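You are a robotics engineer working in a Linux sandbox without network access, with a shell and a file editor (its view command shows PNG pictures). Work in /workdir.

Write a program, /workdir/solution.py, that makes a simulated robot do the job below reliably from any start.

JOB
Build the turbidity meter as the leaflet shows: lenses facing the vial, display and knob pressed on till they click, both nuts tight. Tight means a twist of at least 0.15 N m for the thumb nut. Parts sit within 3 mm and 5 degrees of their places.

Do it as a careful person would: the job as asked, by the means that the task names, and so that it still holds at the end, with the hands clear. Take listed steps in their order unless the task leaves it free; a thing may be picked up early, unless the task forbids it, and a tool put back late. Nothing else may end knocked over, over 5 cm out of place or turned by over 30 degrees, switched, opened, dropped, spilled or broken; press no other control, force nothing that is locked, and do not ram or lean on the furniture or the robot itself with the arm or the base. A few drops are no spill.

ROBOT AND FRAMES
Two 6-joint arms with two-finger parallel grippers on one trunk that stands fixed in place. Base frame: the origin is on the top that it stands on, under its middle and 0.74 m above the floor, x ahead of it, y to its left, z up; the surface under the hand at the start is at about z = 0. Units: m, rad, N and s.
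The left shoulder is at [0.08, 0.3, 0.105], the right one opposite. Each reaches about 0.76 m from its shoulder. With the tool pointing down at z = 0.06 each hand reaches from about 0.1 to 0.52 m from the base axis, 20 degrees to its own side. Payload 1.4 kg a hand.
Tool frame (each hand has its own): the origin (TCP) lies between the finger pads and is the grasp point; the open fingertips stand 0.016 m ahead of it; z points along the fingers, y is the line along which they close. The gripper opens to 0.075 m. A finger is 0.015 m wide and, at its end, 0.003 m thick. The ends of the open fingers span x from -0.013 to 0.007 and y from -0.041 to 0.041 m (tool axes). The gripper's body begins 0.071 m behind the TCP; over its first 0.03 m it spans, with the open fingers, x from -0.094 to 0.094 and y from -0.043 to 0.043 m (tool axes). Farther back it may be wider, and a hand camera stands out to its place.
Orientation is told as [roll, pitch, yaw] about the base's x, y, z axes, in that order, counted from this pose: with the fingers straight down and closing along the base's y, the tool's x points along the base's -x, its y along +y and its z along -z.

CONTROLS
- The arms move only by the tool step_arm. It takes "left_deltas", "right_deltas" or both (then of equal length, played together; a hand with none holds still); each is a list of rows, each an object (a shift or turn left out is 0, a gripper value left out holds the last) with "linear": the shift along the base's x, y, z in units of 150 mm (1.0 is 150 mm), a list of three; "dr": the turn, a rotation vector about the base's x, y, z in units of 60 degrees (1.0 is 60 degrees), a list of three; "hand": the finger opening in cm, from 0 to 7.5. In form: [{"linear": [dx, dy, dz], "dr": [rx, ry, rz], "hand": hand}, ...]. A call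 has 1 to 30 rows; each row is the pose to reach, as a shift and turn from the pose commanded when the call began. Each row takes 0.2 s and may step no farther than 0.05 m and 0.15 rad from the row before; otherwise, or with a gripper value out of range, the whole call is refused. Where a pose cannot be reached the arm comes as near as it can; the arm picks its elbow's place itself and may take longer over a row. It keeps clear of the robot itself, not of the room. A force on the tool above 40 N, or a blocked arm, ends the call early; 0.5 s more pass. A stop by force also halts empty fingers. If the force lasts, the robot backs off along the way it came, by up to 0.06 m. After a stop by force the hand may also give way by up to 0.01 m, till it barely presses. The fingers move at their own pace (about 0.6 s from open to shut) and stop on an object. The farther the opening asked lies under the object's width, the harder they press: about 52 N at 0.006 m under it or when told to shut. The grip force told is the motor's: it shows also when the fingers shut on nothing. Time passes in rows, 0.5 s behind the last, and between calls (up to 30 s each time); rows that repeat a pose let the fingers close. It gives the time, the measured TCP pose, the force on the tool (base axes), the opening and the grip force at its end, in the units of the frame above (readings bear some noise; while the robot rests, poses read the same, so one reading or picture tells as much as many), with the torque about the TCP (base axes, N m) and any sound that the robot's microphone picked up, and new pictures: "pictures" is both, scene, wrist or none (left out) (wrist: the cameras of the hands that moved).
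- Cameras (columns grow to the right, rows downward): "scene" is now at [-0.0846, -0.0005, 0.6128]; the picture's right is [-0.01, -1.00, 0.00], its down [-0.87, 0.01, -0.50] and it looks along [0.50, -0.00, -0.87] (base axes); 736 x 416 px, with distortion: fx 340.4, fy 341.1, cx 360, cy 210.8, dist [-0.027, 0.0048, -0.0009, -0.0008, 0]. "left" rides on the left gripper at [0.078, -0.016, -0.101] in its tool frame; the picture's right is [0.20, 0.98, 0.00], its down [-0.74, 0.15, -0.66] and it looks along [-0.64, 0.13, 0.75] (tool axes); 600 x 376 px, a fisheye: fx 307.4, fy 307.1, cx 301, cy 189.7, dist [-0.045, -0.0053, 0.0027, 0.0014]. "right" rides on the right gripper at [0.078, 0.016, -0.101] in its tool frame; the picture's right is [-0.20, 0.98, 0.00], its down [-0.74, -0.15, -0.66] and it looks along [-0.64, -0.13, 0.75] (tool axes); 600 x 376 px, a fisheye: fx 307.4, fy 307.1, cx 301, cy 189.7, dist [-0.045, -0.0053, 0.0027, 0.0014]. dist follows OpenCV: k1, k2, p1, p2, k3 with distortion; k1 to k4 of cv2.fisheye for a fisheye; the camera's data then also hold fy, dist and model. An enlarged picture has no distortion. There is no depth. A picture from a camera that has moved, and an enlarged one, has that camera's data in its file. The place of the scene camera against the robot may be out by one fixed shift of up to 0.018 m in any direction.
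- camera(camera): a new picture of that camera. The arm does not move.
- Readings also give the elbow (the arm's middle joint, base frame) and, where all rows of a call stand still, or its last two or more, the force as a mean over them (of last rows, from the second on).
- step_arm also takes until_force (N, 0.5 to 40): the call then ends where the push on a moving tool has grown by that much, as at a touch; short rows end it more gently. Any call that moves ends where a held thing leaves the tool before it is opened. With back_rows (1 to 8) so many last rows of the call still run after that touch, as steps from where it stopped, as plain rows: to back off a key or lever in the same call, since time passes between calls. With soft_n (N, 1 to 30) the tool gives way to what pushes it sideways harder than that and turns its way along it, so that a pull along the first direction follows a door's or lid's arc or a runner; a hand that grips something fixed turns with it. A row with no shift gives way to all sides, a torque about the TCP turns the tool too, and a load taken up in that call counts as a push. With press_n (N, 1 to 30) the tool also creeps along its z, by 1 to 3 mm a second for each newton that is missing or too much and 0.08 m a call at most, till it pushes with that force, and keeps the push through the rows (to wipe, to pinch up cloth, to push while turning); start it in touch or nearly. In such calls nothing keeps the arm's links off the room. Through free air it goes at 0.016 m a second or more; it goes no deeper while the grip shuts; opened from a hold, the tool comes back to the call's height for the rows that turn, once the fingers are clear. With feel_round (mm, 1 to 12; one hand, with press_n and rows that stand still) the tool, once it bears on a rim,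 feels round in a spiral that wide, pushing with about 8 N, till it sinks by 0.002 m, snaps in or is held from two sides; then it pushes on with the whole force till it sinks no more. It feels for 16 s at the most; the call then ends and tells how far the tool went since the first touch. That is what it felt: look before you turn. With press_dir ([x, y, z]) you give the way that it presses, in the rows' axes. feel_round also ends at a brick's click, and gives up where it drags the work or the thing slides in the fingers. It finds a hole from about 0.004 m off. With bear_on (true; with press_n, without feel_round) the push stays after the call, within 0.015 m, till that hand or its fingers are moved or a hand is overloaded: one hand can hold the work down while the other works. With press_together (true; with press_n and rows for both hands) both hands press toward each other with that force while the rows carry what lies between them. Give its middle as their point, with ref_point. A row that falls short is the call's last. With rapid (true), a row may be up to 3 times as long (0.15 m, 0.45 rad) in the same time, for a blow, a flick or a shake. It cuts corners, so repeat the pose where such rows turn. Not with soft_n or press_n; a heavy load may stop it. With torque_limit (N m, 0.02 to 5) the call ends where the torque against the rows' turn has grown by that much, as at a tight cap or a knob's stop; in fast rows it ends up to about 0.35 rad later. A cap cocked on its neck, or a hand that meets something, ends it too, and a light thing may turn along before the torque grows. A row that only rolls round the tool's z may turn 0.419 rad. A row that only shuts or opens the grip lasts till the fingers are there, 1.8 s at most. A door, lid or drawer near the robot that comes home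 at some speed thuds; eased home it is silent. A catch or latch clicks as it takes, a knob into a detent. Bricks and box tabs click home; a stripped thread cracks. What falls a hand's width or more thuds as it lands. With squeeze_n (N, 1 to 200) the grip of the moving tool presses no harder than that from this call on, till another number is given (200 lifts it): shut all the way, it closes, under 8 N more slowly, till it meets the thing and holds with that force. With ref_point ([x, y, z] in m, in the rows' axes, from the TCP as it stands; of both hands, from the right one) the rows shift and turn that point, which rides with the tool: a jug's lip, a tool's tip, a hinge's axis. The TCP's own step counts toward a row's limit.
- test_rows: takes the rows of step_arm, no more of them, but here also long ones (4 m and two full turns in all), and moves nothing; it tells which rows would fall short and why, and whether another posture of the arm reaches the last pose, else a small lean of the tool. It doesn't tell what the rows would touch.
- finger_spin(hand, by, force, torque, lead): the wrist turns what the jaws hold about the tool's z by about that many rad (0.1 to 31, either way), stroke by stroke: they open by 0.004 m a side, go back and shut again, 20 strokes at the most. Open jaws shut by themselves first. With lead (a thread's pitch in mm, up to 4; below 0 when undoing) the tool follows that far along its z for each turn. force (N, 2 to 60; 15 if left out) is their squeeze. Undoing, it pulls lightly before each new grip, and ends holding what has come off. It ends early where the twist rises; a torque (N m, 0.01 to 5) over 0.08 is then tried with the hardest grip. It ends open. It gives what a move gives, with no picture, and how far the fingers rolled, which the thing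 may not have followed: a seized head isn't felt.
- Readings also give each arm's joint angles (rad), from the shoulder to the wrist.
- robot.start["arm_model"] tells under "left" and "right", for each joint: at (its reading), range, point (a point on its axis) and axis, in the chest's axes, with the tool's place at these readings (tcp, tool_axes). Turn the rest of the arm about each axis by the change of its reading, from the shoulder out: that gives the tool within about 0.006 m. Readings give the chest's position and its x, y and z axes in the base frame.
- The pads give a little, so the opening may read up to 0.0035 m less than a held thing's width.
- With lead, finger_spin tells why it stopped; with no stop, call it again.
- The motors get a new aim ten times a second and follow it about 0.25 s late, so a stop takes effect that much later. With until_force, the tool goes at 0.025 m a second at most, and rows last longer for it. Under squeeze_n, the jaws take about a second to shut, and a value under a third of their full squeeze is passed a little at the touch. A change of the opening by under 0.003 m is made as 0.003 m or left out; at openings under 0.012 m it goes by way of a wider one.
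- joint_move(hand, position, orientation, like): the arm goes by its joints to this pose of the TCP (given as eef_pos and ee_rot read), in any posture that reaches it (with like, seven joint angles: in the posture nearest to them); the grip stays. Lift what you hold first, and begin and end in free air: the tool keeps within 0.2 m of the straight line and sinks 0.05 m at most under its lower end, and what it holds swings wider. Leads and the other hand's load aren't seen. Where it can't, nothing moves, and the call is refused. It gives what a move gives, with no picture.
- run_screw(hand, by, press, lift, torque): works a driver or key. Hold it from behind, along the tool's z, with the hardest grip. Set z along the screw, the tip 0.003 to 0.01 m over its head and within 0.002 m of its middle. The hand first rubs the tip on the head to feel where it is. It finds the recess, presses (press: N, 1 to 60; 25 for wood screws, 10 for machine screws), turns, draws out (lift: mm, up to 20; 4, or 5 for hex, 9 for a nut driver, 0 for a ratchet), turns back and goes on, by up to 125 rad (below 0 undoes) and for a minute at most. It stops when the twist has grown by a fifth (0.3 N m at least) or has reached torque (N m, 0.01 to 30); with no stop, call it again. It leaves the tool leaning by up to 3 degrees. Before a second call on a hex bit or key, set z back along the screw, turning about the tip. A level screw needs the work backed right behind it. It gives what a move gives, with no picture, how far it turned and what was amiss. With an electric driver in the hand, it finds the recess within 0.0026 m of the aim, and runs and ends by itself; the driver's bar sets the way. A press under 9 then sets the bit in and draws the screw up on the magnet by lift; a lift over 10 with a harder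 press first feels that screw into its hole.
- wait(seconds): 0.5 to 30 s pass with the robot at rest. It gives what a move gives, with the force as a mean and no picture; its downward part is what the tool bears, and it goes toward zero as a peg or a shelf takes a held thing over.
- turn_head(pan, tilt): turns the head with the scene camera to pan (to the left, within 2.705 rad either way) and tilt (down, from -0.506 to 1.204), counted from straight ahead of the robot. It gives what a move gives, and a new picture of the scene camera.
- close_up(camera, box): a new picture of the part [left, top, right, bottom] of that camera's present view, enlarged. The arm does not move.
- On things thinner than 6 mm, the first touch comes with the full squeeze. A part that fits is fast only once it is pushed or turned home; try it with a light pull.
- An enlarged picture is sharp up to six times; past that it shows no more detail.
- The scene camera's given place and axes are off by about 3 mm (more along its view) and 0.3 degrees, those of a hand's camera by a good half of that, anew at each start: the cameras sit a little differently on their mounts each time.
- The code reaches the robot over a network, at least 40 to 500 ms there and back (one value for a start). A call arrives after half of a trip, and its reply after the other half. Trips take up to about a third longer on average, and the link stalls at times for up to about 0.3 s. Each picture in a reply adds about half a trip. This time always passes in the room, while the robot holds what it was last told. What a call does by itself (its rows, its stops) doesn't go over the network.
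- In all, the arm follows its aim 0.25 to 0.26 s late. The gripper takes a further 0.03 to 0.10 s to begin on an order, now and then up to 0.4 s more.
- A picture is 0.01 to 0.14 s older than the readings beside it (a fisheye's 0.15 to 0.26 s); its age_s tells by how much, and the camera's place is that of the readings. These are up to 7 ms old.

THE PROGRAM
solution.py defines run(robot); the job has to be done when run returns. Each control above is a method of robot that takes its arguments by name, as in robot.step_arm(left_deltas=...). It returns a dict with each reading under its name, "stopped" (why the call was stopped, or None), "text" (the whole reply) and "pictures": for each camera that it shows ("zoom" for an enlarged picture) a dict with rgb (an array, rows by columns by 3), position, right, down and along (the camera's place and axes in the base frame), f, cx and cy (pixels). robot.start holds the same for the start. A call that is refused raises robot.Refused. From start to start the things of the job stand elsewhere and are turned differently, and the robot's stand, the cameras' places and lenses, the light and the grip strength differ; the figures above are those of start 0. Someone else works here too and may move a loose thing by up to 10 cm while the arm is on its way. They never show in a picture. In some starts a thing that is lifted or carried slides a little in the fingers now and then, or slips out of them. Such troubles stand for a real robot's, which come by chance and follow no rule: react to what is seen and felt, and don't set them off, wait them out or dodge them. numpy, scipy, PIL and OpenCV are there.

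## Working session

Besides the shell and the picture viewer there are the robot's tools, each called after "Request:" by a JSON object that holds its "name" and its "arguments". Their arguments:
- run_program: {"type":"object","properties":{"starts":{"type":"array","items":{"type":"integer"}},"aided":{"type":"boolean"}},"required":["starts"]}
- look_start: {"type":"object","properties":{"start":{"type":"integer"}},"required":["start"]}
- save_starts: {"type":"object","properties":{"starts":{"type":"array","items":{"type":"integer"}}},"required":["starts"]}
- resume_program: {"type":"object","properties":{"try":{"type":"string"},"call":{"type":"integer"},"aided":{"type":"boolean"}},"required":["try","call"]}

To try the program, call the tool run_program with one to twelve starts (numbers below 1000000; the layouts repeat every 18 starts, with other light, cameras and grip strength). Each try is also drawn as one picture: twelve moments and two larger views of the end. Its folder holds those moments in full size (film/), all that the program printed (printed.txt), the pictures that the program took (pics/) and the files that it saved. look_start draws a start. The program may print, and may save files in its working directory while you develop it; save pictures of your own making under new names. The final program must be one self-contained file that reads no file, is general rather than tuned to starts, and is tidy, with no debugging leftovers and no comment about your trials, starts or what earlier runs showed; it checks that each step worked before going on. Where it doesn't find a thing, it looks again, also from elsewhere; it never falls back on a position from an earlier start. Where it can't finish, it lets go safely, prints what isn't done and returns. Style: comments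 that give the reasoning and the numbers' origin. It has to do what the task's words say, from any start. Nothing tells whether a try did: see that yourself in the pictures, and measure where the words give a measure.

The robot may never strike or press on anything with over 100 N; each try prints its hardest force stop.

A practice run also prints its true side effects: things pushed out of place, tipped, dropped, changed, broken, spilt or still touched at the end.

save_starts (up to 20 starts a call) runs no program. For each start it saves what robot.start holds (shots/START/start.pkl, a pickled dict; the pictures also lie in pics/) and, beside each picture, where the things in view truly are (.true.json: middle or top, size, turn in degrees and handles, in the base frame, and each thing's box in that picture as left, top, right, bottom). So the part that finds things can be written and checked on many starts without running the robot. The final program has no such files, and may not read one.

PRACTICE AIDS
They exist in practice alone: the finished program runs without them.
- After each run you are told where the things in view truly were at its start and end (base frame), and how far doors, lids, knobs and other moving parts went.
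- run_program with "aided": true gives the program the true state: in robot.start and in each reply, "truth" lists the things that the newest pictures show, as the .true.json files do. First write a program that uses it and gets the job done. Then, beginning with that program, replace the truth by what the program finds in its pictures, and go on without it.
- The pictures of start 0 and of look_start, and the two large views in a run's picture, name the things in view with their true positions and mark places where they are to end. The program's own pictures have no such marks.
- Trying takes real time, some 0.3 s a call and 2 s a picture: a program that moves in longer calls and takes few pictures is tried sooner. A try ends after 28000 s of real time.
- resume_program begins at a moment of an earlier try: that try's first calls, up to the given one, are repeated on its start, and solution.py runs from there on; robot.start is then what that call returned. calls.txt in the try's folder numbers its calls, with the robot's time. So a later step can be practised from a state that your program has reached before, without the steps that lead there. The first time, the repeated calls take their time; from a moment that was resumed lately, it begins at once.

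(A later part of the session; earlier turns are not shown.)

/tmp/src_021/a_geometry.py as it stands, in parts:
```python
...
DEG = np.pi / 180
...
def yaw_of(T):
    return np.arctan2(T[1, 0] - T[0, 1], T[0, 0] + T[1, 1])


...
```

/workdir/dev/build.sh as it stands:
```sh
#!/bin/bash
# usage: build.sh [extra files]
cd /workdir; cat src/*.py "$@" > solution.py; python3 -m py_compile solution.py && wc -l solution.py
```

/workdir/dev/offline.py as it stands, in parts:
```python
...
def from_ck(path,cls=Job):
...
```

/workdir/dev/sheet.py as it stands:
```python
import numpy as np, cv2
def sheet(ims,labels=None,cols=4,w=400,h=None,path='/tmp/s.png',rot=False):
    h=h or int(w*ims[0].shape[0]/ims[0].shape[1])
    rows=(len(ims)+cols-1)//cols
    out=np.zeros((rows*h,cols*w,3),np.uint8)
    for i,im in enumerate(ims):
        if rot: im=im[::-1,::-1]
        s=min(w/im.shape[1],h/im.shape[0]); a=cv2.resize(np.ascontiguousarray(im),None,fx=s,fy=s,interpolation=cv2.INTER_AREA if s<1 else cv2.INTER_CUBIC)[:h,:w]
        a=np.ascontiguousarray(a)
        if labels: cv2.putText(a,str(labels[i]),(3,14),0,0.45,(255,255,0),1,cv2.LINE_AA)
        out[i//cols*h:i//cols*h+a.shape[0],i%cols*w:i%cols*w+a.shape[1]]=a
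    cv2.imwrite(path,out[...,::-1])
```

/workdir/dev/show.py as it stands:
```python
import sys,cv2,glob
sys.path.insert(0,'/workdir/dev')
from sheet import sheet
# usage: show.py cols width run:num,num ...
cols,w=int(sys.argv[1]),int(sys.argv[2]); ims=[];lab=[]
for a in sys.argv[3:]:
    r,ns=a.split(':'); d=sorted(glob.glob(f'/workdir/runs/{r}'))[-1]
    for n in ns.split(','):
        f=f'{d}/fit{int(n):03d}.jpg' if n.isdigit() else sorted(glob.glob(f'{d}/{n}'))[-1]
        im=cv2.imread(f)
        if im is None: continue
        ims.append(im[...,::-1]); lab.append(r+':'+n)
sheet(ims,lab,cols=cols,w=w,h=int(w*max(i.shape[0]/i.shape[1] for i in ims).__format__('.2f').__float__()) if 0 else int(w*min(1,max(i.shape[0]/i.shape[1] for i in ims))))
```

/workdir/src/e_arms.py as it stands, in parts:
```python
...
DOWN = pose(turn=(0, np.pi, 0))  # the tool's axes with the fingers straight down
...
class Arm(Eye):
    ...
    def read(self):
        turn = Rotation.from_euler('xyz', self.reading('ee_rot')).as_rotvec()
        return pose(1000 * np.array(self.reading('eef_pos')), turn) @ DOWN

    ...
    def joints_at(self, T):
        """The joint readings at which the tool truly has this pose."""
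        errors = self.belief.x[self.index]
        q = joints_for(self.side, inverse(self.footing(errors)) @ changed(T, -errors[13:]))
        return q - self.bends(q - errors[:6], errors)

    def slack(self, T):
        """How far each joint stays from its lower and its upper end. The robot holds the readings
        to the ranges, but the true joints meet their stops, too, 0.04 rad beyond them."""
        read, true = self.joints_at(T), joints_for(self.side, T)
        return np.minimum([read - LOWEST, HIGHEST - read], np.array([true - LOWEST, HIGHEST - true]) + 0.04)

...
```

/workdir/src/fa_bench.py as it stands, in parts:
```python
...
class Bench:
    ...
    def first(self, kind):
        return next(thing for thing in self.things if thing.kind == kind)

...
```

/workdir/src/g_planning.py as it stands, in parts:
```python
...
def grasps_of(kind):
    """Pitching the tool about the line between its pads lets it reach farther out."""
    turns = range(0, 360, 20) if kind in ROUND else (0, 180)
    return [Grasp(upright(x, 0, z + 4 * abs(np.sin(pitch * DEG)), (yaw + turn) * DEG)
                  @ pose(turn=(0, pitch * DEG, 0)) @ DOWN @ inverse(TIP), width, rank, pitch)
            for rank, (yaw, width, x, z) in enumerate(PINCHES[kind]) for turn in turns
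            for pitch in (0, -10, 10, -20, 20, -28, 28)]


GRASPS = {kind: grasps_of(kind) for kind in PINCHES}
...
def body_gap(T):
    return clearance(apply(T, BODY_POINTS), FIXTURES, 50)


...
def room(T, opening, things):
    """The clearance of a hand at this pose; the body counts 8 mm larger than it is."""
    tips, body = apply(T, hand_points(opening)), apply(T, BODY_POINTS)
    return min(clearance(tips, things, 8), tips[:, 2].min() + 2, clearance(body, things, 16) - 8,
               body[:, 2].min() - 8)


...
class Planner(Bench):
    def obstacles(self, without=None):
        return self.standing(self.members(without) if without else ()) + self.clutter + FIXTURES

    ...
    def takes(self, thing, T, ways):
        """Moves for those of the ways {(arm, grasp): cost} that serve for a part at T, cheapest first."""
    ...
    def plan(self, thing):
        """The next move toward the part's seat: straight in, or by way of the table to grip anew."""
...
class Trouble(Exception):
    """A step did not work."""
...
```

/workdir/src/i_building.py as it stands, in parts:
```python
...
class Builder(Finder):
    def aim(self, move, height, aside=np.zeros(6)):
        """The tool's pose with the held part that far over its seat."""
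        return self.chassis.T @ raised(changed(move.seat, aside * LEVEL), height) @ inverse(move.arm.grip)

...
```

```bash
cd /workdir; cat src/i_*.py
```

```text
# ----------------------------------------------------------------------------
# Building a part in.
# ----------------------------------------------------------------------------

class Search:
    """Where a seat's mouth may lie round its measured pose, given the dips that missed it."""

    def __init__(self, kind):
        # The third axis is a turn, told as the shift that it gives the part's ends.
        self.lever = 0 if kind in ROUND else SHAPES[kind].high[:2].max()
        ticks = np.arange(-15, 16) * 0.2
        self.places = np.stack(np.meshgrid(ticks, ticks, ticks[7:-7]), -1)
        square = dot(self.places[..., :2], self.places[..., :2])
        self.chance = ((np.exp(-square / (2 * 0.6 ** 2)) + 0.04 * np.exp(-square / (2 * 1.6 ** 2)))
                       * np.exp(-0.5 * (self.places[..., 2] / (0.01 + 0.3 * DEG * self.lever)) ** 2))

    def missed(self, at):
        """The seats have about half a millimetre of play to each side."""
        self.chance *= 1 - 0.8 * (np.abs(self.places - [*at[:2], at[5] * self.lever]).max(-1) < 0.5)

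    def best(self):
        x, y, end = self.places.reshape(-1, 3)[gaussian_filter(self.chance, 2).argmax()]
        return np.array([x, y, 0, 0, 0, end / max(self.lever, 1)])


LEVEL = np.array([1, 1, 0, 0, 0, 1])  # the parts of a change that keep a thing level
STIFFNESS = 0.7  # N per mm that the aim lies beyond the hand; 0.4 to 1.1 over the table
TOUCH = 6  # N: the joints' friction alone reads as up to 4


class Builder(Finder):
    def aim(self, move, height, aside=np.zeros(6)):
        """The tool's pose with the held part that far over its seat."""
        return self.chassis.T @ raised(changed(move.seat, aside * LEVEL), height) @ inverse(move.arm.grip)

    def offset(self, move):
        """How the held part lies from its seat, in the chassis' axes."""
        return difference(inverse(self.chassis.T) @ move.arm.tool @ move.arm.grip, move.seat)

    def see_chassis(self, arm, pictures):
        if not self.observe(arm, pictures, self.chassis, 0.4):
            # A push may have shifted it.
            self.chassis.loosen(8, 4)
            if not self.observe(arm, pictures[:1], self.chassis):
                self.chassis.lost = True
                raise Trouble('the chassis is not where it was')

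    def sight(self, move):
        """Measure the chassis, the very feature that takes the part, and the part in the fingers."""
        arm, thing, seat = move.arm, move.thing, SEATS[move.thing.kind]
        if not self.holds(arm):
            raise Trouble(f'the {thing.kind} is not in the hand')
        carrier = self.first(seat.carrier)
        mouth = outline_of(thing.shape, 6, 60) * [1, 1, 0] + seat.gates[0] * UP
        points = np.vstack([apply(arm.grip, outline_of(thing.shape, 3, 60)),
                            apply(inverse(arm.tool) @ self.chassis.T @ move.seat, mouth)])
        pictures = [arm.photo(), arm.photo(points)]
        self.see_chassis(arm, pictures)
        on_pin = thing.kind in ('nut', 'knob')
        guide, place = (PIN, raised(move.seat, seat.gates[0])) if on_pin else (carrier.shape, carrier.seat)
        if place is not None:
            C = inverse(arm.tool) @ self.chassis.T
            fit = locate(pictures[1:], guide, C @ place, spread([0.6, 0.6, 0.3], [0.1, 0.1, 0.5], C),
                         self.scene(arm, [carrier]))
            if fit.quality > guide.sure and fit.count > 30:
                found = changed(place, difference(inverse(C) @ fit.T, place) * [1, 1, 0, 0, 0, not on_pin])
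                move.seat = found @ inverse(place) @ move.seat
                if not on_pin:
                    carrier.seat = found
        self.check_grip(arm, pictures[1])
        T = self.aim(move, 0)
        if arm.slack(T).min() < -0.03 or room(T, arm.opening + 4, self.obstacles()) < 0.1:
            raise Trouble(f'the {thing.kind} has slid too far in the fingers')

    def approach(self, move):
        """Bring the held part over the mouth of its seat."""
        arm, seat = move.arm, SEATS[move.thing.kind]
        self.chassis.loosen(1, 0.5)
        # The cover would hide the chassis, so it first hovers beside it, away from the camera's side.
        side = np.sign((inverse(self.chassis.T) @ self.aim(move, 0) @ arm.lens.T)[1, 3])
        aside = np.array([0, -60 * side * (move.thing.kind == 'cover'), 0, 0, 0, 0])
        self.travel(arm, self.aim(move, seat.free + 16, aside))
        self.sight(move)
        self.come_to(arm, self.aim(move, seat.free + 9, aside), 1.5)
        self.sight(move)
        if seat.free > seat.gates[0]:
            self.come_to(arm, self.aim(move, seat.free + 6), 1)
        # From here on the hand comes from above each time, and its misses are learned as a bias.
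        arm.lag = np.zeros(6)

    def push(self, move, force, bottom=-np.inf):
        """Lower the aim till the part bears with this force, clicks, or is down at `bottom`."""
        arm = move.arm
        for _ in range(6):
            missing = force - arm.reading('wrist_force')[2]
            if missing < 1 or self.link.clicked or self.offset(move)[2] < bottom + 1:
                break
            if arm.go(raised(arm.aimed, -np.clip(missing / move.stiffness, 2, 10)), stride=4, bearing=True):
                break
            say('    push', dv(self.offset(move)), arm.reading('wrist_force'))

    def dip(self, move, gate, aside, force, bottom):
        """Lower the part at one spot till it bears with this force; returns where it stops. It
        always comes from the same side, so that the joints' friction errs alike each time."""
        arm = move.arm
        arm.go(self.aim(move, gate + 9, aside + [1.5, 1.5, 0, 0, 0, 0]), self.aim(move, gate + 4, aside),
               self.aim(move, gate - force / move.stiffness, aside), stride=5, bearing=True)
        self.push(move, force, bottom)
        if not self.holds(arm):
            raise Trouble(f'the {move.thing.kind} is not in the hand')
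        felt, beyond = arm.reading('wrist_force')[2], (arm.tool - arm.aimed)[2, 3]
        if felt > 4 and beyond > 4:
            move.stiffness = np.clip(felt / beyond, 0.45, 1.1)
        say('  DIP', dv(self.offset(move)), 'aim', dv(aside * LEVEL)[[0, 1, 5]], 'gate', gate, 'beyond', round(beyond, 1), 'F', arm.reading('wrist_force'))
        return self.offset(move)

    def feel_bias(self, move, gate):
        """By how much the hand misses its aim when it comes down at this gate.

        Pictures tell least well how far along the line of sight a part is. So where there is room,
        it is touched down well beside its mouth, whose height is known.
        """
        arm, beside = move.arm, np.array([0, -5, 0, 0, 0, 0])
        if gate != SEATS[move.thing.kind].free:
            arm.go(self.aim(move, gate + 12), self.aim(move, gate + 5), stride=6, bearing=True)
            return self.offset(move)
        at = self.dip(move, gate, beside, TOUCH, gate - 5)
        if abs(gate - at[2]) < 4:
            ray = unit(arm.grip[:3, 3] - arm.lens.eye)
            arm.grip[:3, 3] += ray * (gate - at[2]) / (arm.tool[2, :3] @ ray)
        return at - beside

    def enter(self, move, gate, bottom, bias):
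        """Dip the part at a gate till it goes through, and down to the height `bottom`."""
        arm, kind, search = move.arm, move.thing.kind, Search(move.thing.kind)
        # The display's pins take 9 N even when they fit. The cover, caught on one stud, pivots
        # in the fingers at 3 N; it is set on lightly, and only pushed when it lies as meant.
        force, first_stop = {'display': (13, bottom), 'cover': (3, gate)}.get(kind, (TOUCH, bottom))
        for count in range(32):
            if count % 8 == 7:
                arm.go(self.aim(move, gate + 9), stride=5, bearing=True)
                self.sight(move)
                bias = self.feel_bias(move, gate)
            wanted = search.best()
            aside = wanted - bias
            at = self.dip(move, gate, aside, force, first_stop)
            bias = bias + 0.6 * (at - wanted)
            if kind == 'cover':
                if count % 3 < 2 and norm((at - wanted) * [1, 1, 0, 0, 0, search.lever]) > 0.5:
                    continue
                self.push(move, TOUCH, bottom)
            height = self.offset(move)[2]
            down = height < bottom + 1 + (gate - bottom) / 5
            if down and kind in CLICKING:
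                self.push(move, 30)
            if self.link.clicked or (down and kind not in CLICKING):
                return bias
            search.missed(at)
            if down or kind == 'cover' or height < gate - 3:
                # It has jammed halfway, which may have turned it in the fingers.
                arm.go(self.aim(move, gate + 9, aside), stride=5, bearing=True)
                self.check_grip(arm)
        arm.grasp.cost += 2
        raise Trouble(f'the {kind} does not go in')

    def inspect(self, arm, thing, seat):
        """How a part lies from this pose in the chassis, or None if it is not seen near it."""
        self.chassis.loosen(1.5, 1)
        self.observe(arm, [arm.photo()], self.chassis, 0.4)
        C = inverse(arm.tool) @ self.chassis.T
        fit = locate([self.close_look(arm, thing)], thing.shape, C @ seat, spread([1, 1, 3], 2, C),
                     self.scene(arm, [thing]), 4, up=C[:3, 2])
        miss = difference(inverse(C) @ fit.T, seat)
        say('   SEATED', thing.kind, dv(miss), round(fit.quality, 2))
        return miss if fit.quality > 0.4 else None

    def fit_in(self, move):
        arm, thing, seat = move.arm, move.thing, SEATS[move.thing.kind]
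        self.approach(move)
        self.link.clicked = False
        bias = self.feel_bias(move, seat.gates[0])
        for gate, bottom in zip(seat.gates, [gate + 7 for gate in seat.gates[1:]] + [seat.rest]):
            bias = self.enter(move, gate, bottom, bias)
        # It is let go under a light push, so that it neither drops nor springs aside.
        rest = seat.rest * (thing.kind == 'nut')
        arm.go(self.aim(move, rest - 4, -bias), stride=6, bearing=True)
        thing.seat = raised(move.seat, rest)
        self.let_go(arm)
        miss = self.inspect(arm, thing, thing.seat)
        if thing.kind in CLICKING:
            return
        if miss is None:
            thing.seat, thing.lost = None, True
            raise Trouble(f'the {thing.kind} is not seen in its seat')
        # A part that is not home lies on the rim; with one edge on the lowest, it tilts by 4 degrees.
        high = miss[2] > 1 + (seat.gates[-1] - seat.rest) / 2
        if high or norm(miss[3:5]) > 3.5 * DEG:
            thing.put(self.chassis.T @ changed(thing.seat, miss))
            raise Trouble(f'the {thing.kind} is not home')


# ----------------------------------------------------------------------------
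# Screwing a nut down. It takes six turns of 1 mm, clockwise from above.
# ----------------------------------------------------------------------------

class Strokes:
    """An arm's way round a nut: the yaws from `first` down to `last`, with one grasp."""

    def __init__(self, arm, nut, grasp, first, last):
        self.arm, self.nut, self.grasp, self.first, self.last = arm, nut, grasp, first, last

    def at(self, yaw, height=0):
        """The pads cover the nut's knurled rim all the way down if it counts as halfway."""
        return upright(*self.nut.T[:2, 3], SEATS['nut'].places[0][2, 3] + 3 + height, yaw) @ self.grasp.T

    @property
    def middle(self):
        return (self.first + self.last) / 2

    @property
    def yaw(self):
        return self.middle + wrap(yaw_of(self.arm.tool @ inverse(self.grasp.T)) - self.middle)

    def path(self, yaws, height=0):
        return [self.arm.joints_at(self.at(yaw, height)) for yaw in yaws]

    def turn_to(self, yaw, step=0.13, height=0, **options):
        yaws = np.linspace(self.yaw, yaw, int(abs(yaw - self.yaw) / step) + 2)[1:]
        return self.arm.play(self.path(yaws, height), **options)


class Screwer(Builder):
    OPENING = 34  # 5 mm clear of the nut on each side

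    def strokes_for(self, nut):
        """The longest free way round a nut. Near the mast, a tool that leans away gets farther."""
        things, options = self.obstacles(nut), []
        yaws = np.arange(126) * np.pi / 31.5
        for arm, grasp in itertools.product(self.arms, GRASPS['nut'][:7]):
            strokes = Strokes(arm, nut, grasp, 0, 0)
            free = [strain(arm, T, 25) < 1.3 and room(T, self.OPENING, things) > 1 for T in map(strokes.at, yaws[:63])]
            for run in re.finditer('1+', ''.join(str(int(value)) for value in 2 * free)):
                first, last = yaws[run.end() - 1], yaws[run.start()]
                options.append((min(first - last, 3) - grasp.cost / 2, Strokes(arm, nut, grasp, first, last)))
        options.sort(key=lambda option: -option[0])
        return (strokes for _, strokes in options
                if strokes.first - strokes.last > 0.8 and self.allowed(strokes.arm, strokes.at(strokes.middle)))

    def trim(self, strokes):
        """Keep the strokes within the robot's own margin round its body."""
        ends = []
        for end in (strokes.first, strokes.last):
            yaws = np.linspace(strokes.middle, end, 16)
            short = self.short_rows(strokes.arm, strokes.path(yaws))
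            ends.append(yaws[max(0, short[0] - 2)] if short else end)
        strokes.first, strokes.last = ends

    def regrip(self, strokes, yaw, squeeze):
        arm = strokes.arm
        arm.set_fingers(self.OPENING)
        if strokes.turn_to(yaw):
            raise Trouble('the hand was stopped beside the nut')
        self.come_to(arm, strokes.at(yaw), 1.5)
        arm.set_fingers(0, squeeze_n=squeeze)
        if abs(arm.opening - 23) > 3:
            raise Trouble('the nut is not between the fingers')

    def wrench(self, strokes):
        """Twist slowly with the full grip, bearing down so that the chassis stays put. Returns if
        the twist rose by 0.25 N m, which leaves a margin over the 0.15 N m asked for."""
        arm, start = strokes.arm, min(strokes.first, max(strokes.yaw, strokes.middle + 0.3))
        self.regrip(strokes, start, 200)
        arm.go(strokes.at(start, -9), bearing=True)
        stopped = strokes.turn_to(start - 0.55, 0.02, -9, torque_limit=0.25, bearing=True)
        say('  WRENCH', round((start - strokes.yaw) / DEG), arm.reading('ft_torque'), arm.reading('wrist_force'), stopped)
        arm.go(strokes.at(strokes.yaw, -2), bearing=True)
        return 'torque' in (stopped or '')

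    def tighten(self, nut):
        for strokes in self.strokes_for(nut):
            arm = strokes.arm
            self.travel(arm, strokes.at(strokes.middle, 28), self.OPENING)
            self.trim(strokes)
            say('  RANGE', arm.side, strokes.grasp.pitch, round(strokes.first - strokes.last, 2))
            if strokes.first - strokes.last > 0.7:
                break
        else:
            raise Trouble('no hand can turn the nut')
        self.come_to(arm, strokes.at(strokes.middle, 22), 1.5)
        miss = self.inspect(arm, nut, nut.seat)
        if miss is not None:
            nut.seat = changed(nut.seat, miss * [0.5, 0.5, 0, 0, 0, 0])
        self.come_to(arm, strokes.at(strokes.middle), 1.5)
        tight, limit = False, nut.turns + 10
        while not tight and nut.turns < limit:
            # A light grip slips before the thread or the chassis' hold on the table gives.
            self.regrip(strokes, strokes.first, 12)
            stopped = strokes.turn_to(strokes.last, torque_limit=0.1)
            nut.turns += max(0.5, strokes.first - strokes.yaw) / (2 * np.pi)
            say('  STROKE', round(nut.turns, 2), dv(difference(arm.tool, strokes.at(strokes.yaw))), arm.reading('ft_torque'), stopped)
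            tight = (stopped or nut.turns > 7.5) and self.wrench(strokes)
        arm.set_fingers(self.OPENING)
        arm.go(strokes.at(strokes.yaw, 25))
        home = raised(nut.seat, SEATS['nut'].places[0][2, 3] - nut.seat[2, 3])
        miss = self.inspect(arm, nut, home)
        # A picture tells its height to 1.5 mm; it has to bear out more if the turns were too few.
        if not tight or miss is None or miss[2] > (4.5 if nut.turns > 5.5 else 2):
            strokes.grasp.cost += 1
            raise Trouble('the nut is not tight')
        nut.seat = home


# ----------------------------------------------------------------------------
# The job.
# ----------------------------------------------------------------------------

class Job(Screwer):
    def __init__(self, robot):
        super().__init__(robot)
        self.done = [self.chassis]

    def advance(self, kind):
        """Make the next move toward building in one part of this kind."""
        parts = [thing for thing in self.things if thing.kind == kind and thing not in self.done]
        if not self.find([self.chassis] + parts[:1] * all(part.lost for part in parts)):
            raise Trouble(f'the {"chassis" if self.chassis.lost else kind} is nowhere to be seen')
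        started = [part for part in parts if part.seat is not None]
        if started:
            self.tighten(started[0])
            self.done.append(started[0])
            return
        moves = [move for move in (self.plan(part) for part in parts if not part.lost) if move]
        if not moves:
            for part in parts:
                part.lost = True
            raise Trouble(f'no hand can take the {kind} to its seat')
        move = min(moves, key=lambda move: move.cost)
        say('=====', kind, move.arm.side, 'width', move.grasp.width, 'pitch', move.grasp.pitch, 'cost', round(move.cost, 1), 'spot' if move.seat is None else '')
        self.pick(move)
        if move.seat is None:
            self.set_down(move.arm, move.spot)
            return
        self.fit_in(move)
        if kind != 'nut':
            self.done.append(move.thing)

    def free_hands(self):
        """After a trouble: lift the hands straight out of the work, and set down what they hold."""
        for arm in self.arms:
            if arm.held and not self.holds(arm):
                arm.held.lost, arm.held = True, None
            if not arm.held and arm.reading('grasp_force') > 3:
                arm.set_fingers(min(75, arm.opening + 8))
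            if arm.tool[2, 3] < 125:
                follow(arm, route(arm, raised(arm.tool, 130 - arm.tool[2, 3]), [], 0, 0))
            if arm.held:
                self.find([self.chassis])
                self.set_down(arm, self.spot_for(arm))

    def spot_for(self, arm):
        """A free place that this hand can stand its part on, as it holds it now."""
        things = self.obstacles()
        for spot in self.spots(arm.held):
            T = raised(spot, 4) @ inverse(arm.grip)
            if strain(arm, T, 20) < 1 and room(T, arm.opening + 6, things) > 2 and self.allowed(arm, T):
                return spot
        raise Trouble(f'there is no place for the {arm.held.kind}')

    def take_step(self, kind):
        """Build in one part of this kind. That takes three moves at most; the rest are for troubles."""
        count, troubled = len(self.done), False
        for _ in range(10):
            try:
                if troubled:
                    self.free_hands()
                self.advance(kind)
                troubled = False
            except (Trouble, self.link.robot.Refused) as trouble:
                print(f'{kind}: {trouble}')
                say('TROUBLE', trouble)
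                troubled = True
            if len(self.done) > count:
                return
        raise Trouble(f'the {kind} could not be built in')

    def withdraw(self):
        try:
            self.free_hands()
            for arm in self.arms:
                self.park(arm)
        except (Trouble, self.link.robot.Refused) as trouble:
            print(f'The hands are not clear: {trouble}')


def run(robot):
    job = Job(robot)
    try:
        job.survey()
        for kind in STEPS:
            job.take_step(kind)
    except (Trouble, robot.Refused) as trouble:
        print(f'Stopped: {trouble}')
    job.withdraw()
    left = STEPS[len(job.done) - 1:]
    print(f'Not built in: {", ".join(left)}.' if left else 'The meter is built.')
```

```bash
cd /workdir; cat dev/dv.py | head -60; ls runs | tail -30; ls shots | head -50; cat shots/10/pics/000_scene.true.json | head -c 3000
```

```text
"""Development helpers: loads src/* into this namespace."""
import sys, glob, pickle, json, time, os
sys.path.insert(0,'/workdir/dev')
for _f in sorted(glob.glob('/workdir/src/*.py')): exec(compile(open(_f).read(),_f,'exec'))
from sheet import sheet
np.set_printoptions(precision=2,suppress=True,linewidth=170)
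def read_pose(rd,h):
    T=np.eye(4); T[:3,:3]=Rotation.from_euler('xyz',rd[h+'_ee_rot']).as_matrix()@np.diag([-1.,1,-1]); T[:3,3]=1000*np.array(rd[h+'_eef_pos']); return T
def overlay(pic,items,others=(),crop=True,up=1,gamma=0.75):
    im=(255*(pic.rgb/255.)**gamma).astype(np.uint8)
    if up!=1: im=cv2.resize(im,None,fx=up,fy=up,interpolation=cv2.INTER_CUBIC)
    P=[]
    for k,(shape,T) in enumerate(items):
        e=Edges(pic,shape,T,list(others)+[it for j,it in enumerate(items) if j!=k],pic.pixel_size(T[:3,3]),most=900)
        if not len(e.points): continue
        e.noise=np.maximum(0.5,np.hypot(.12,e.vague)/pic.pixel_size(T[:3,3])); e.trace(level_for(pic,T[:3,3],0.12),5); g,w,J=e.match(T,2*np.maximum(e.noise,0.5*e.scale))
        u=(e.pixels+0.5)*up-0.5; P.append(u)
        for p,ww in zip(u,w): cv2.circle(im,tuple((p*16).astype(int)),20,(0,255,0) if ww>0.4 else (255,0,0),-1,cv2.LINE_AA,4)
    if crop and P:
        P=np.vstack(P); a=np.maximum(P.min(0)-15,0).astype(int); b=(P.max(0)+15).astype(int); im=im[a[1]:b[1],a[0]:b[0]]
    return im
def render(pic,things,k=2):
    H,W=pic.rgb.shape[:2]; v,u=np.mgrid[0:H:k,0:W:k]
    rays=unit(np.c_[(np.c_[u.ravel(),v.ravel()]-pic.centre)/pic.f,np.ones(u.size)])@pic.T[:3,:3].T
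    d,c=cast(things,pic.eye,rays); return np.clip(np.exp(c)-DARK,0,255).astype(np.uint8).reshape(*u.shape,3)
KIND={'meter chassis':'chassis','optics block':'block','lamp card':'lamp','beam sensor card':'beam','scatter sensor card':'scatter','main board':'board','battery pack':'battery','display module':'display','meter cover':'cover','thumb nut':'nut','reading knob':'knob','measuring vial':'vial','light hood':'hood'}
def truth_of(start):
    TT=json.load(open(f'/workdir/shots/{start%18}/pics/000_scene.true.json'))['things']
    return [(KIND[t['name']],upright(1000*t['centre'][0],1000*t['centre'][1],0,t['yaw']*DEG)) for t in TT if t['name'] in KIND]
016_start14
016_start2
016_start4
017_start0
017_start12
017_start2
017_start8
018_start0
018_start2
019_start0
019_start2
020_start2
021_start0
021_start1
021_start10
021_start11
021_start14
021_start15
021_start3
021_start5
022_start10
023_start0
023_start10
023_start14
023_start3
023_start4
023_start6
023_start7
023_start9
024_start10
0
1
10
11
12
13
14
15
16
17
2
3
4
5
6
7
8
9
{"time_s": 0.0, "things": [{"name": "meter chassis", "centre": [0.169, -0.074, 0.032], "size": [0.204, 0.06, 0.064], "yaw": 3.0, "tilt": 0, "foot_top_z": [0.0, 0.064], "box": [389, 228, 420, 324]}, {"name": "optics block", "centre": [0.117, 0.032, 0.01], "size": [0.058, 0.046, 0.019], "yaw": 27.0, "tilt": 0, "foot_top_z": [0.0, 0.019], "box": [340, 277, 369, 311]}, {"name": "lamp card", "centre": [0.233, 0.156, 0.017], "size": [0.02, 0.008, 0.033], "yaw": -53.0, "tilt": 0, "foot_top_z": [0.0, 0.033], "box": [303, 235, 314, 247]}, {"name": "beam sensor card", "centre": [0.335, 0.15, 0.017], "size": [0.02, 0.008, 0.033], "yaw": -73.0, "tilt": 0, "foot_top_z": [0.0, 0.033], "box": [314, 201, 323, 212]}, {"name": "scatter sensor card", "centre": [0.206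, 0.213, 0.017], "size": [0.02, 0.008, 0.033], "yaw": -89.0, "tilt": 0, "foot_top_z": [0.0, 0.033], "box": [277, 243, 289, 253]}, {"name": "main board", "centre": [0.312, -0.214, 0.025], "size": [0.06, 0.044, 0.049], "yaw": -29.0, "tilt": 0, "foot_top_z": [0.0, 0.049], "box": [445, 212, 470, 242]}, {"name": "battery pack", "centre": [0.266, 0.21, 0.011], "size": [0.024, 0.042, 0.022], "yaw": 102.0, "tilt": 0, "foot_top_z": [0.0, 0.022], "box": [285, 219, 296, 237]}, {"name": "meter cover", "centre": [0.358, -0.02, 0.023], "size": [0.204, 0.06, 0.046], "yaw": -99.0, "tilt": 0, "foot_top_z": [0.0, 0.046], "box": [343, 183, 425, 225]}, {"name": "measuring vial", "centre": [0.412, 0.137, 0.031], "size": [0.025, 0.025, 0.062], "yaw": 51.0, "tilt": 0, "foot_top_z": [0.0, 0.062], "box": [321, 170, 333, 191]}, {"name": "light hood", "centre": [0.267, 0.102, 0.017], "size": [0.04, 0.04, 0.034], "yaw": 115.0, "tilt": 0, "foot_top_z": [0.0, 0.034], "box": [324, 220, 341, 241]}, {"name": "display module", "centre": [0.274, -0.289, 0.007], "size": [0.034, 0.03, 0.014], "yaw": 154.0, "tilt": 0, "foot_top_z": [0.0, 0.014], "box": [481, 234, 499, 253]}, {"name": "thumb nut", "centre": [0.211, -0.287, 0.009], "size": [0.024, 0.024, 0.018], "yaw": 168.0, "tilt": 0, "foot_top_z": [0.0, 0.018], "box": [489, 260, 501, 271]}, {"name": "thumb nut", "centre": [0.204, -0.368, 0.009], "size": [0.024, 0.024, 0.018], "yaw": 52.0, "tilt": 0, "foot_top_z": [0.0, 0.018], "box": [525, 266, 532, 275]}, {"name": "reading knob", "centre": [0.127, -0.257, 0.009], "size": [0.019, 0.019, 0.017], "yaw": 72.0, "tilt": 0, "foot_top_z": [0.0, 0.017], "box": [481, 296, 493, 307]}, {"name": "knurled rotor nut", "centre": [0.32, -0.505, 0.007], "size": [0.024, 0.024, 0.014], "yaw": 90.0, "tilt": 0, "foot_top_z": [0.0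, 0.014]}, {"name": "meter leaflet", "centre": [0.572, -0.084, 0.133], "size": [0.42, 0.193, 0.265], "yaw": -91.0, "tilt": 0, "foot_top_z": [0.0, 0.265], "box": [335, 53, 511, 183]}]}
```

```bash
cd /workdir; grep -l "left the tool" runs/*/log.txt; for f in $(grep -l "left the tool" runs/*/log.txt); do echo == $f; n=$(grep -n "left the tool" $f | head -1 | cut -d: -f1); awk -v n=$n 'NR<=n && /=====/{l=$0} NR==n{print l}' $f; awk -v n=$n 'NR>n-14 && NR<=n+3' $f | grep -E "^#|TEXT|TROUB" | cut -c1-220; done; grep -h -iE "slip|slid|dropp" runs/*/printed.txt | sort | uniq -c | head -30
```

```text
runs/023_start4/log.txt
== runs/023_start4/log.txt
===== nut left width 24 pitch 0 cost 0.0 
#440 t=607 step l n=2 [262.5  29.9  38.4] F [-2.   2.  -0.9] Tz 0.0 w 36.4 0.1  
#441 t=608 step l n=2 [264.5  27.7  42.1] F [-1.3  0.6 -0.9] Tz 0.01 w 36.4 0.0  
#443 t=610 step l n=2 [265.3  28.3  42. ] F [ 0.5 -0.4 -0.4] Tz 0.06 w 36.4 0.1  
#444 t=611 step l n=2 [263.4  30.8  40.9] F [-0.3  0.5 -0.1] Tz 0.02 w 36.4 0.0  
#445 t=612 step l n=2 [264.9  29.8  40.7] F [-0.1  0.  -0.7] Tz 0.0 w 36.4 0.0  
#447 t=613 step l n=4 [265.8  27.2  28.1] F [ 0.  -0.7  1.1] Tz 0.0 w 36.4 0.0  
#448 t=614 step l n=2 [263.4  30.6  24.1] F [-0.6  0.1 -0.4] Tz 0.03 w 36.4 0.0  
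#449 t=615 step l n=1 [263.   30.4  23.9] F [-0.7  0.8  0.4] Tz -0.03 w 22.7 59.6 {'squeeze_n': 200} 
#450 t=616 step l n=2 [263.1  31.4  28.5] F [-0.3 -0.2 -0.3] Tz 0.02 w 22.7 59.8  
#452 t=619 step l n=26 [300.2  77.1 101.4] F [ 0.8 -1.7  1.1] Tz -0.03 w 0.0 42.8  stopped in row 7 (left hand): the held thing left the tool; the commanded pose is now the measured one
      TEXT stopped in row 7 (left hand): the held thing left the tool; the commanded pose is now the measured one
TROUBLE the left arm was stopped on its way: stopped in row 7 (left hand): the held thing left the tool; the commanded pose is now the measured one
      1 battery: the battery has slid too far in the fingers
      1 vial: the vial has slid too far in the fingers
      1 {'stopped': None, 'text': 't: 0.0\nleft_eef_pos: [0.397, 0.2964, 0.1083]\nleft_ee_rot: [-0.005, 0.025, 0.0]\nleft_wrist_force: [0.7, -0.2, 1.0]\nleft_ft_torque: [0.01, 0.0, -0.03]\nleft_gripper_width: 0.0749\nleft_grasp_force: 0.0\nleft_joint angles: [0.007, 0.45, 0.0, 1.344, 1.374, 1.566, 0.007]\nleft_elbow: [0.195, 0.299, 0.343]\nright_eef_pos: [0.3987, -0.2969, 0.1167]\nright_ee_rot: [0.003, 0.033, -0.002]\nright_wrist_force: [0.4, 0.3, -0.7]\nright_ft_torque: [0.0, 0.0, -0.02]\nright_gripper_width: 0.0749\nright_grasp_force: 0.1\nright_joint angles: [0.007, 0.466, 0.0, 1.288, 1.421, 1.567, 0.009]\nright_elbow: [0.1992, -0.2989, 0.341]\nchest position: [-0.0, -0.0002, 0.1049]\nchest axes: [[1.0, 0.0, 0.0], [0.0, 1.0, 0.0], [0.0, 0.0, 1.0]]\nhead pan, tilt: [-0.007, 1.049]', 't': 0.0, 'left_eef_pos': [0.397, 0.2964, 0.1083], 'left_ee_rot': [-0.005, 0.025, 0.0], 'left_wrist_force': [0.7, -0.2, 1.0], 'left_ft_torque': [0.01, 0.0, -0.03], 'left_gripper_width': 0.0749, 'left_grasp_force': 0.0, 'left_joint angles': [0.007, 0.45, 0.0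, 1.344, 1.374, 1.566, 0.007], 'left_elbow': [0.195, 0.299, 0.343], 'right_eef_pos': [0.3987, -0.2969, 0.1167], 'right_ee_rot': [0.003, 0.033, -0.002], 'right_wrist_force': [0.4, 0.3, -0.7], 'right_ft_torque': [0.0, 0.0, -0.02], 'right_gripper_width': 0.0749, 'right_grasp_force': 0.1, 'right_joint angles': [0.007, 0.466, 0.0, 1.288, 1.421, 1.567, 0.009], 'right_elbow': [0.1992, -0.2989, 0.341], 'chest position': [-0.0, -0.0002, 0.1049], 'chest axes': [[1.0, 0.0, 0.0], [0.0, 1.0, 0.0], [0.0, 0.0, 1.0]], 'head pan, tilt': [-0.007, 1.049], 'truth': [{'name': 'meter chassis', 'centre': [0.188, 0.105, 0.032], 'size': [0.204, 0.06, 0.064], 'yaw': -23.0, 'tilt': 0, 'foot_top_z': [0.0, 0.064]}, {'name': 'optics block', 'centre': [0.297, 0.332, 0.01], 'size': [0.058, 0.046, 0.019], 'yaw': 41.0, 'tilt': 0, 'foot_top_z': [0.0, 0.019]}, {'name': 'lamp card', 'centre': [0.328, 0.13, 0.017], 'size': [0.02, 0.008, 0.033], 'yaw': -111.0, 'tilt': 0, 'foot_top_z': [0.0, 0.033]}, {'name': 'beam sensor card', 'centre': [0.388, 0.253, 0.017], 'size': [0.02, 0.008, 0.033], 'yaw': -73.0, 'tilt': 0, 'foot_top_z': [0.0, 0.033]}, {'name': 'scatter sensor card', 'centre': [0.229, 0.201, 0.017], 'size': [0.02, 0.008, 0.033], 'yaw': -61.0, 'tilt': 0, 'foot_top_z': [0.0, 0.033]}, {'name': 'main board', 'centre': [0.312, -0.271, 0.025], 'size': [0.06, 0.044, 0.049], 'yaw': -172.0, 'tilt': 0, 'foot_top_z': [0.0, 0.049]}, {'name': 'battery pack', 'centre': [0.255, -0.147, 0.011], 'size': [0.024, 0.042, 0.022], 'yaw': 31.0, 'tilt': 0, 'foot_top_z': [0.0, 0.022]}, {'name': 'meter cover', 'centre': [0.449, 0.11, 0.023], 'size': [0.204, 0.06, 0.046], 'yaw': 83.0, 'tilt': 0, 'foot_top_z': [0.0, 0.046]}, {'name': 'measuring vial', 'centre': [0.183, 0.32, 0.031], 'size': [0.025, 0.025, 0.062], 'yaw': -134.0, 'tilt':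 0, 'foot_top_z': [0.0, 0.062]}, {'name': 'light hood', 'centre': [0.458, 0.287, 0.017], 'size': [0.04, 0.04, 0.034], 'yaw': 70.0, 'tilt': 0, 'foot_top_z': [0.0, 0.034]}, {'name': 'display module', 'centre': [0.368, -0.024, 0.007], 'size': [0.034, 0.03, 0.014], 'yaw': 88.0, 'tilt': 0, 'foot_top_z': [0.0, 0.014]}, {'name': 'thumb nut', 'centre': [0.314, -0.015, 0.009], 'size': [0.024, 0.024, 0.018], 'yaw': 43.0, 'tilt': 0, 'foot_top_z': [0.0, 0.018]}, {'name': 'thumb nut', 'centre': [0.395, -0.331, 0.009], 'size': [0.024, 0.024, 0.018], 'yaw': -11.0, 'tilt': 0, 'foot_top_z': [0.0, 0.018]}, {'name': 'reading knob', 'centre': [0.356, -0.199, 0.009], 'size': [0.019, 0.019, 0.017], 'yaw': -177.0, 'tilt': 0, 'foot_top_z': [0.0, 0.017]}, {'name': 'knurled rotor nut', 'centre': [0.37, -0.455, 0.007], 'size': [0.024, 0.024, 0.014], 'yaw': 90.0, 'tilt': 0, 'foot_top_z': [0.0, 0.014]}, {'name': 'rotor plate', 'centre': [0.28, -0.47, 0.004], 'size': [0.048, 0.048, 0.008], 'yaw': -95.0, 'tilt': 0, 'foot_top_z': [0.0, 0.008]}], 'arm_model': {'left': {'at': [0.00628, 0.4496, 0.0, 1.34303, 1.37357, 1.56521, 0.00716], 'range': [[-2.58309, 3.01942], [-1.53589, 2.05949], [0.0, 0.0], [0.03491, 3.05433], [-1.53589, 1.53589], [0.03491, 3.10669], [-2.05949, 2.05949]], 'point': [[0.06, 0.3, -0.0409], [0.08, 0.2998, 0.0], [0.08, 0.2998, 0.0], [0.1947, 0.2991, 0.2378], [0.4469, 0.2975, 0.2424], [0.4846, 0.2973, 0.1675], [0.4442, 0.2974, 0.1332]], 'axis': [[0.0, 0.0, -1.0], [0.0063, 1.0, 0.0], [0.0, 0.0, 0.0], [0.0063, 1.0, 0.0], [0.0063, 1.0, 0.0], [0.9997, -0.0063, -0.0246], [0.0246, 0.0054, 0.9997]], 'slides': [False, False, False, False, False, False, False], 'tcp': [0.397, 0.2966, 0.0033], 'tool_axes': [[-0.9997, -0.0008, 0.0246], [-0.0009, 1.0, -0.0054], [-0.0246, -0.0054, -0.9997]]}, 'right':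 {'at': [0.00646, 0.46618, 0.0, 1.2877, 1.4207, 1.56731, 0.0089], 'range': [[-2.58309, 3.01942], [-1.53589, 2.05949], [0.0, 0.0], [0.03491, 3.05433], [-1.53589, 1.53589], [0.03491, 3.10669], [-2.05949, 2.05949]], 'point': [[0.06, -0.3, -0.0409], [0.08, -0.2998, 0.0], [0.08, -0.2998, 0.0], [0.1987, -0.2991, 0.2359], [0.4505, -0.2975, 0.2503], [0.4875, -0.2972, 0.175], [0.4469, -0.2974, 0.141]], 'axis': [[0.0, 0.0, 1.0], [-0.0065, 1.0, 0.0], [0.0, 0.0, 0.0], [-0.0065, 1.0, 0.0], [-0.0065, 1.0, 0.0], [-0.9994, -0.0065, 0.0329], [-0.0329, 0.0032, -0.9995]], 'slides': [False, False, False, False, False, False, False], 'tcp': [0.3986, -0.2969, 0.0115], 'tool_axes': [[-0.9995, 0.0025, 0.0329], [0.0026, 1.0, 0.0031], [-0.0329, 0.0032, -0.9995]]}}}
```

```bash
cd /workdir; for f in runs/023_start3/log.txt runs/023_start9/log.txt; do n=$(grep -n "slid too far" $f | head -1 | cut -d: -f1); awk -v n=$n 'NR<=n && /=====/{l=$0} NR==n{print l}' $f; awk -v n=$n 'NR>n-8 && NR<=n' $f | cut -c1-200; done; cat runs/023_start3/calls.txt | head -3
```

```text
===== vial left width 24.8 pitch 0 cost 0.8 
   fit227 vial q=0.81 n=221 d [-0.52 -1.04 -0.89  1.35 -0.58  0.03] sd [0.23 0.08 0.36 0.1  0.15 0.7 ] 0.0s
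   fit228 vial q=0.85 n=215 d [ 0.09 -1.17 -2.11  1.29 -0.74  0.04] sd [0.34 0.09 0.56 0.1  0.15 1.  ] 0.1s
#611 t=1074 step l n=14 [175.4 -24.9 138. ] F [ 0.9 -1.2  0.4] Tz -0.01 w 24.1 27.5  
   fit229 group q=0.76 n=195 d [ 0.64  2.03 -0.66  0.25  0.03  0.89] sd [0.22 0.2  0.38 0.16 0.16 0.09] 0.3s
   fit230 block q=0.00 n=0 d [0. 0. 0. 0. 0. 0.] sd [0.6 0.6 0.3 0.1 0.1 0.5] 0.0s
   fit231 vial q=0.84 n=212 d [ 0.45 -0.32 -0.72  0.12 -0.04  0.  ] sd [0.22 0.08 0.35 0.09 0.14 0.7 ] 0.0s
   fit232 vial q=0.85 n=210 d [ 1.21 -0.52 -2.12  0.15 -0.19  0.  ] sd [0.33 0.09 0.56 0.09 0.15 1.  ] 0.2s
TROUBLE the vial has slid too far in the fingers
===== battery right width 42 pitch 10 cost 5.1 
#175 t=258 step r n=2 [ 413.1 -308.    31.4] F [ 0.2 -0.1 -0.1] Tz 0.03 w 40.9 54.3  
   fit114 battery q=0.68 n=134 d [-0.38 -0.21 -0.03 -0.11  0.64 -0.1 ] sd [0.24 0.12 0.35 0.31 0.44 0.28] 0.0s
   fit115 battery q=0.68 n=132 d [-0.47 -0.24  0.24 -0.12  1.03 -0.11] sd [0.38 0.14 0.58 0.34 0.54 0.3 ] 0.1s
#178 t=264 step r n=23 [92.6 78.7 66.9] F [-0.2  1.3 -1. ] Tz 0.01 w 40.9 53.6  
   fit116 group q=0.56 n=387 d [ 1.98 -0.47 -3.6  -0.12  0.39 -0.1 ] sd [0.29 0.09 0.27 0.11 0.11 0.06] 0.3s
   fit117 battery q=0.78 n=120 d [-0.21 -0.01 -0.21  0.41 -0.94  0.49] sd [0.24 0.11 0.35 0.29 0.42 0.26] 0.0s
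   fit118 battery q=0.80 n=123 d [-0.13 -0.   -0.54  0.48 -1.57  0.51] sd [0.37 0.13 0.57 0.32 0.5  0.28] 0.1s
TROUBLE the battery has slid too far in the fingers
1 1.2 s turn_head
2 1.3 s camera
3 8.1 s close_up
```

```bash
cd /workdir; python3 - <<'E'
import re
p='src/g_planning.py'; s=open(p).read()
s=s.replace("for pitch in (0, -10, 10, -20, 20, -28, 28)]","for pitch in (0, -10, 10, -20, 20, -28, 28, -36, 36)]")
s=s.replace('''    """The clearance of a hand at this pose; the body counts 8 mm larger than it is."""''','''    """The clearance of a hand at this pose; among the parts, its body counts 8 mm larger."""''')
s=s.replace("               body[:, 2].min() - 8)","               body[:, 2].min() - 3)")
open(p,'w').write(s)
p='src/i_building.py'; s=open(p).read()
s=s.replace('''        T = self.aim(move, 0)
        if arm.slack(T).min() < -0.03 or room(T, arm.opening + 4, self.obstacles()) < 0.1:
            raise Trouble(f'the {thing.kind} has slid too far in the fingers')''','''        T = self.aim(move, 2)
        if arm.slack(T).min() < -0.03 or room(T, arm.opening + 4, self.obstacles()) < 0.1:
            raise Trouble(f'the {thing.kind} cannot be brought home as it is held')''')
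open(p,'w').write(s)
E
cd dev; cat > t1.py <<'E'
from offline import *
b=from_ck('/workdir/runs/023_start10/ck11.pkl')
k=b.first('knob'); print(k.T[:3,3],k.lost)
t=time.time(); m=b.plan(k); print(time.time()-t)
print(m.cost,m.arm.side,m.grasp.pitch,m.spot,m.seat)
ways={(arm,g):g.cost for arm in b.arms for g in GRASPS['knob']}
for mv in b.takes(k,k.T,ways):
    T=k.T@mv.grasp.T; print(round(mv.cost,1),mv.arm.side,mv.grasp.pitch,round(yaw_of(T@DOWN)/DEG),round(body_gap(T),1),round(room(T,mv.grasp.opening,b.obstacles(k)),1),mv.arm.joints_at(T))
E
python3 t1.py
```

```text
[ 125.8  -256.99    0.  ] False
7.380300283432007
9.852914901444885 right 36 [[  -0.    1.    0.  170.]
 [  -1.   -0.    0. -150.]
 [   0.    0.    1.    0.]
 [   0.    0.    0.    1.]] None
5.0 right 36 40 9.6 1.6 [ 0.7   0.19  2.38  1.14 -0.   -0.01]
```

```bash
cd /workdir; dev/build.sh dev/tail.py dev/ck.py; echo /workdir/runs/023_start10/ck11.pkl > dev/resume.txt; grep CHECKPOINT runs/023_start10/log.txt | tail -2
```

```text
2155 solution.py
CHECKPOINT 10 call 743
CHECKPOINT 11 call 803
```

Request:
{"name": "resume_program", "arguments": {"try": "023_start10", "call": 803}}

```text
start 10: the program ran to its end; ended at 1391 s after 32 calls; force stops 0; side effects: none; picture: runs/025_start10/film.png
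truly, at the start (base frame, m): meter chassis middle [0.169, -0.074, 0.032], turned 3.0 degrees; optics block middle [0.117, 0.032, 0.01], turned 27.0 degrees; lamp card middle [0.233, 0.156, 0.017], turned -53.0 degrees; beam sensor card middle [0.335, 0.15, 0.017], turned -73.0 degrees; scatter sensor card middle [0.206, 0.213, 0.017], turned -89.0 degrees; main board middle [0.312, -0.214, 0.025], turned -29.0 degrees; battery pack middle [0.266, 0.21, 0.011], turned 102.0 degrees; meter cover middle [0.358, -0.02, 0.023], turned -99.0 degrees; measuring vial middle [0.412, 0.137, 0.031], turned 51.0 degrees; light hood middle [0.267, 0.102, 0.017], turned 115.0 degrees; display module middle [0.274, -0.289, 0.007], turned 154.0 degrees; thumb nut middle [0.211, -0.287, 0.009], turned 168.0 degrees; thumb nut middle [0.204, -0.368, 0.009], turned 52.0 degrees; reading knob middle [0.127, -0.257, 0.009], turned 72.0 degrees; knurled rotor nut middle [0.32, -0.505, 0.007], turned 90.0 degrees; meter leaflet middle [0.572, -0.084, 0.133], turned -91.0 degrees
truly, at the end (base frame, m): meter chassis middle [0.171, -0.075, 0.032], turned 3.0 degrees; main board middle [0.188, -0.073, 0.037], turned 3.0 degrees; meter cover middle [0.171, -0.074, 0.035], turned 3.0 degrees; measuring vial middle [0.124, -0.083, 0.046], turned -101.0 degrees; light hood middle [0.267, 0.102, 0.017], turned 115.0 degrees; display module middle [0.178, -0.074, 0.04], turned 4.0 degrees; thumb nut middle [0.08, -0.08, 0.06], turned 95.0 degrees; thumb nut middle [0.262, -0.069, 0.06], turned 38.0 degrees; reading knob middle [0.127, -0.257, 0.009], turned 72.0 degrees; pump rotor middle [0.225, -0.61, 0.016], turned -84.0 degrees; rotor plate middle [0.23, -0.52, 0.004], turned -95.0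 degrees; nylon roller middle [0.31, -0.63, 0.009], turned -90.0 degrees; nylon roller middle [0.31, -0.57, 0.009], turned -90.0 degrees; knurled rotor nut middle [0.32, -0.505, 0.007], turned 90.0 degrees; nylon roller middle [0.37, -0.63, 0.009], turned -90.0 degrees; nylon roller middle [0.37, -0.57, 0.009], turned -90.0 degrees
knob: no hand can take the knob to its seat
knob: no hand can take the knob to its seat
knob: no hand can take the knob to its seat
knob: no hand can take the knob to its seat
knob: no hand can take the knob to its seat
knob: no hand can take the knob to its seat
knob: no hand can take the knob to its seat
knob: no hand can take the knob to its seat
knob: no hand can take the knob to its seat
knob: no hand can take the knob to its seat
Stopped: <run_path>.Trouble: the knob could not be built in
Not built in: knob, hood.
```

```bash
cd /workdir; grep -E "TEST|TROUBLE|CONFIRM" runs/025_start10/log.txt | cut -c1-330 | head -8; grep -h TEST runs/02[13]*/log.txt | cut -c1-260 | sed 's/[0-9]\+/N/g' | sort | uniq -c | sort -rn | head; python3 dev/show.py 1 1100 025_start10:film.png 2>/dev/null; ls runs/025_start10 runs/025_start10/pics | head -60
```

```text
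   TEST right 30 right hand would fall short: row 29, 30 (row 29: the arm would meet the robot's body; short by 0.009 m and 0.0 rad; no clear posture reaches the last pose from here; it does with the tool turned by [-
TROUBLE no hand can take the knob to its seat
  CONFIRM knob [ 125.44 -256.55] 0 0.96 0.92 
   TEST right 30 right hand would fall short: row 29, 30 (row 29: the arm would meet the robot's body; short by 0.01 m and 0.0 rad; no clear posture reaches the last pose from here; it does with the tool turned by [-0
TROUBLE no hand can take the knob to its seat
  CONFIRM knob [ 125.38 -256.44] 0 0.96 0.92 
   TEST right 30 right hand would fall short: row 29, 30 (row 29: the arm would meet the robot's body; short by 0.01 m and 0.0 rad; no clear posture reaches the last pose from here; it does with the tool turned by [-0
TROUBLE no hand can take the knob to its seat
      6    TEST right N right hand would fall short: row N (row N: the arm would meet the robot's body; short by N.N m and N.N rad; no clear posture reaches the last pose from here; it does with the tool turned by [-N.N
      4    TEST right N right hand would fall short: row N, N (row N: the arm would meet the robot's body; short by N.N m and N.N rad; no clear posture reaches the last pose from here; it does with the tool turned by [-
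      2    TEST left N left hand would fall short: row N, N, N, N (row N: the arm would meet the robot's body; short by N.N m and N.N rad; another posture of the arm reaches the last pose)
      1    TEST right N right hand would fall short: row N, N, N, N, N, N (row N: joint N at its end (N is at the shoulder); short by N.N m and N.N rad; no clear posture reaches the last pose from here; it does with
      1    TEST right N right hand would fall short: row N, N, N, N, N (row N: joint N, N at its end (N is at the shoulder); short by N.N m and N.N rad; no clear posture reaches the last pose from here; it does wit
      1    TEST right N right hand would fall short: row N, N, N, N (row N: the arm would meet the robot's body; short by N.N m and N.N rad; no clear posture reaches the last pose from here; it does with the tool tu
      1    TEST right N right hand would fall short: row N, N, N (row N: the arm would meet the robot's body; short by N.N m and N.N rad; no clear posture reaches the last pose from here; it does with the tool turned
      1    TEST left N left hand would fall short: row N, N, N, N, N, N (row N: the arm would meet the robot's body; short by N.N m and N.N rad; another posture of the arm reaches the last pose)
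      1    TEST left N left hand would fall short: row N (row N: the arm would meet the robot's body; short by N.N m and N.N rad; no clear posture reaches the last pose from here; it does with the tool turned by [-N.N
runs/025_start10:
calls.txt
ck11.pkl
film
film.png
fit001.jpg
fit002.jpg
fit003.jpg
fit004.jpg
fit005.jpg
fit006.jpg
fit007.jpg
fit008.jpg
fit009.jpg
log.txt
pics
printed.txt
solution.py

runs/025_start10/pics:
869_scene.json
869_scene.png
870_zoom.json
870_zoom.png
872_scene.json
872_scene.png
873_zoom.json
873_zoom.png
875_scene.json
875_scene.png
876_zoom.json
876_zoom.png
878_scene.json
878_scene.png
879_zoom.json
879_zoom.png
881_scene.json
881_scene.png
882_zoom.json
882_zoom.png
884_scene.json
884_scene.png
885_zoom.json
885_zoom.png
887_scene.json
887_scene.png
888_zoom.json
888_zoom.png
890_scene.json
890_scene.png
891_zoom.json
891_zoom.png
893_scene.json
893_scene.png
894_zoom.json
894_zoom.png
```

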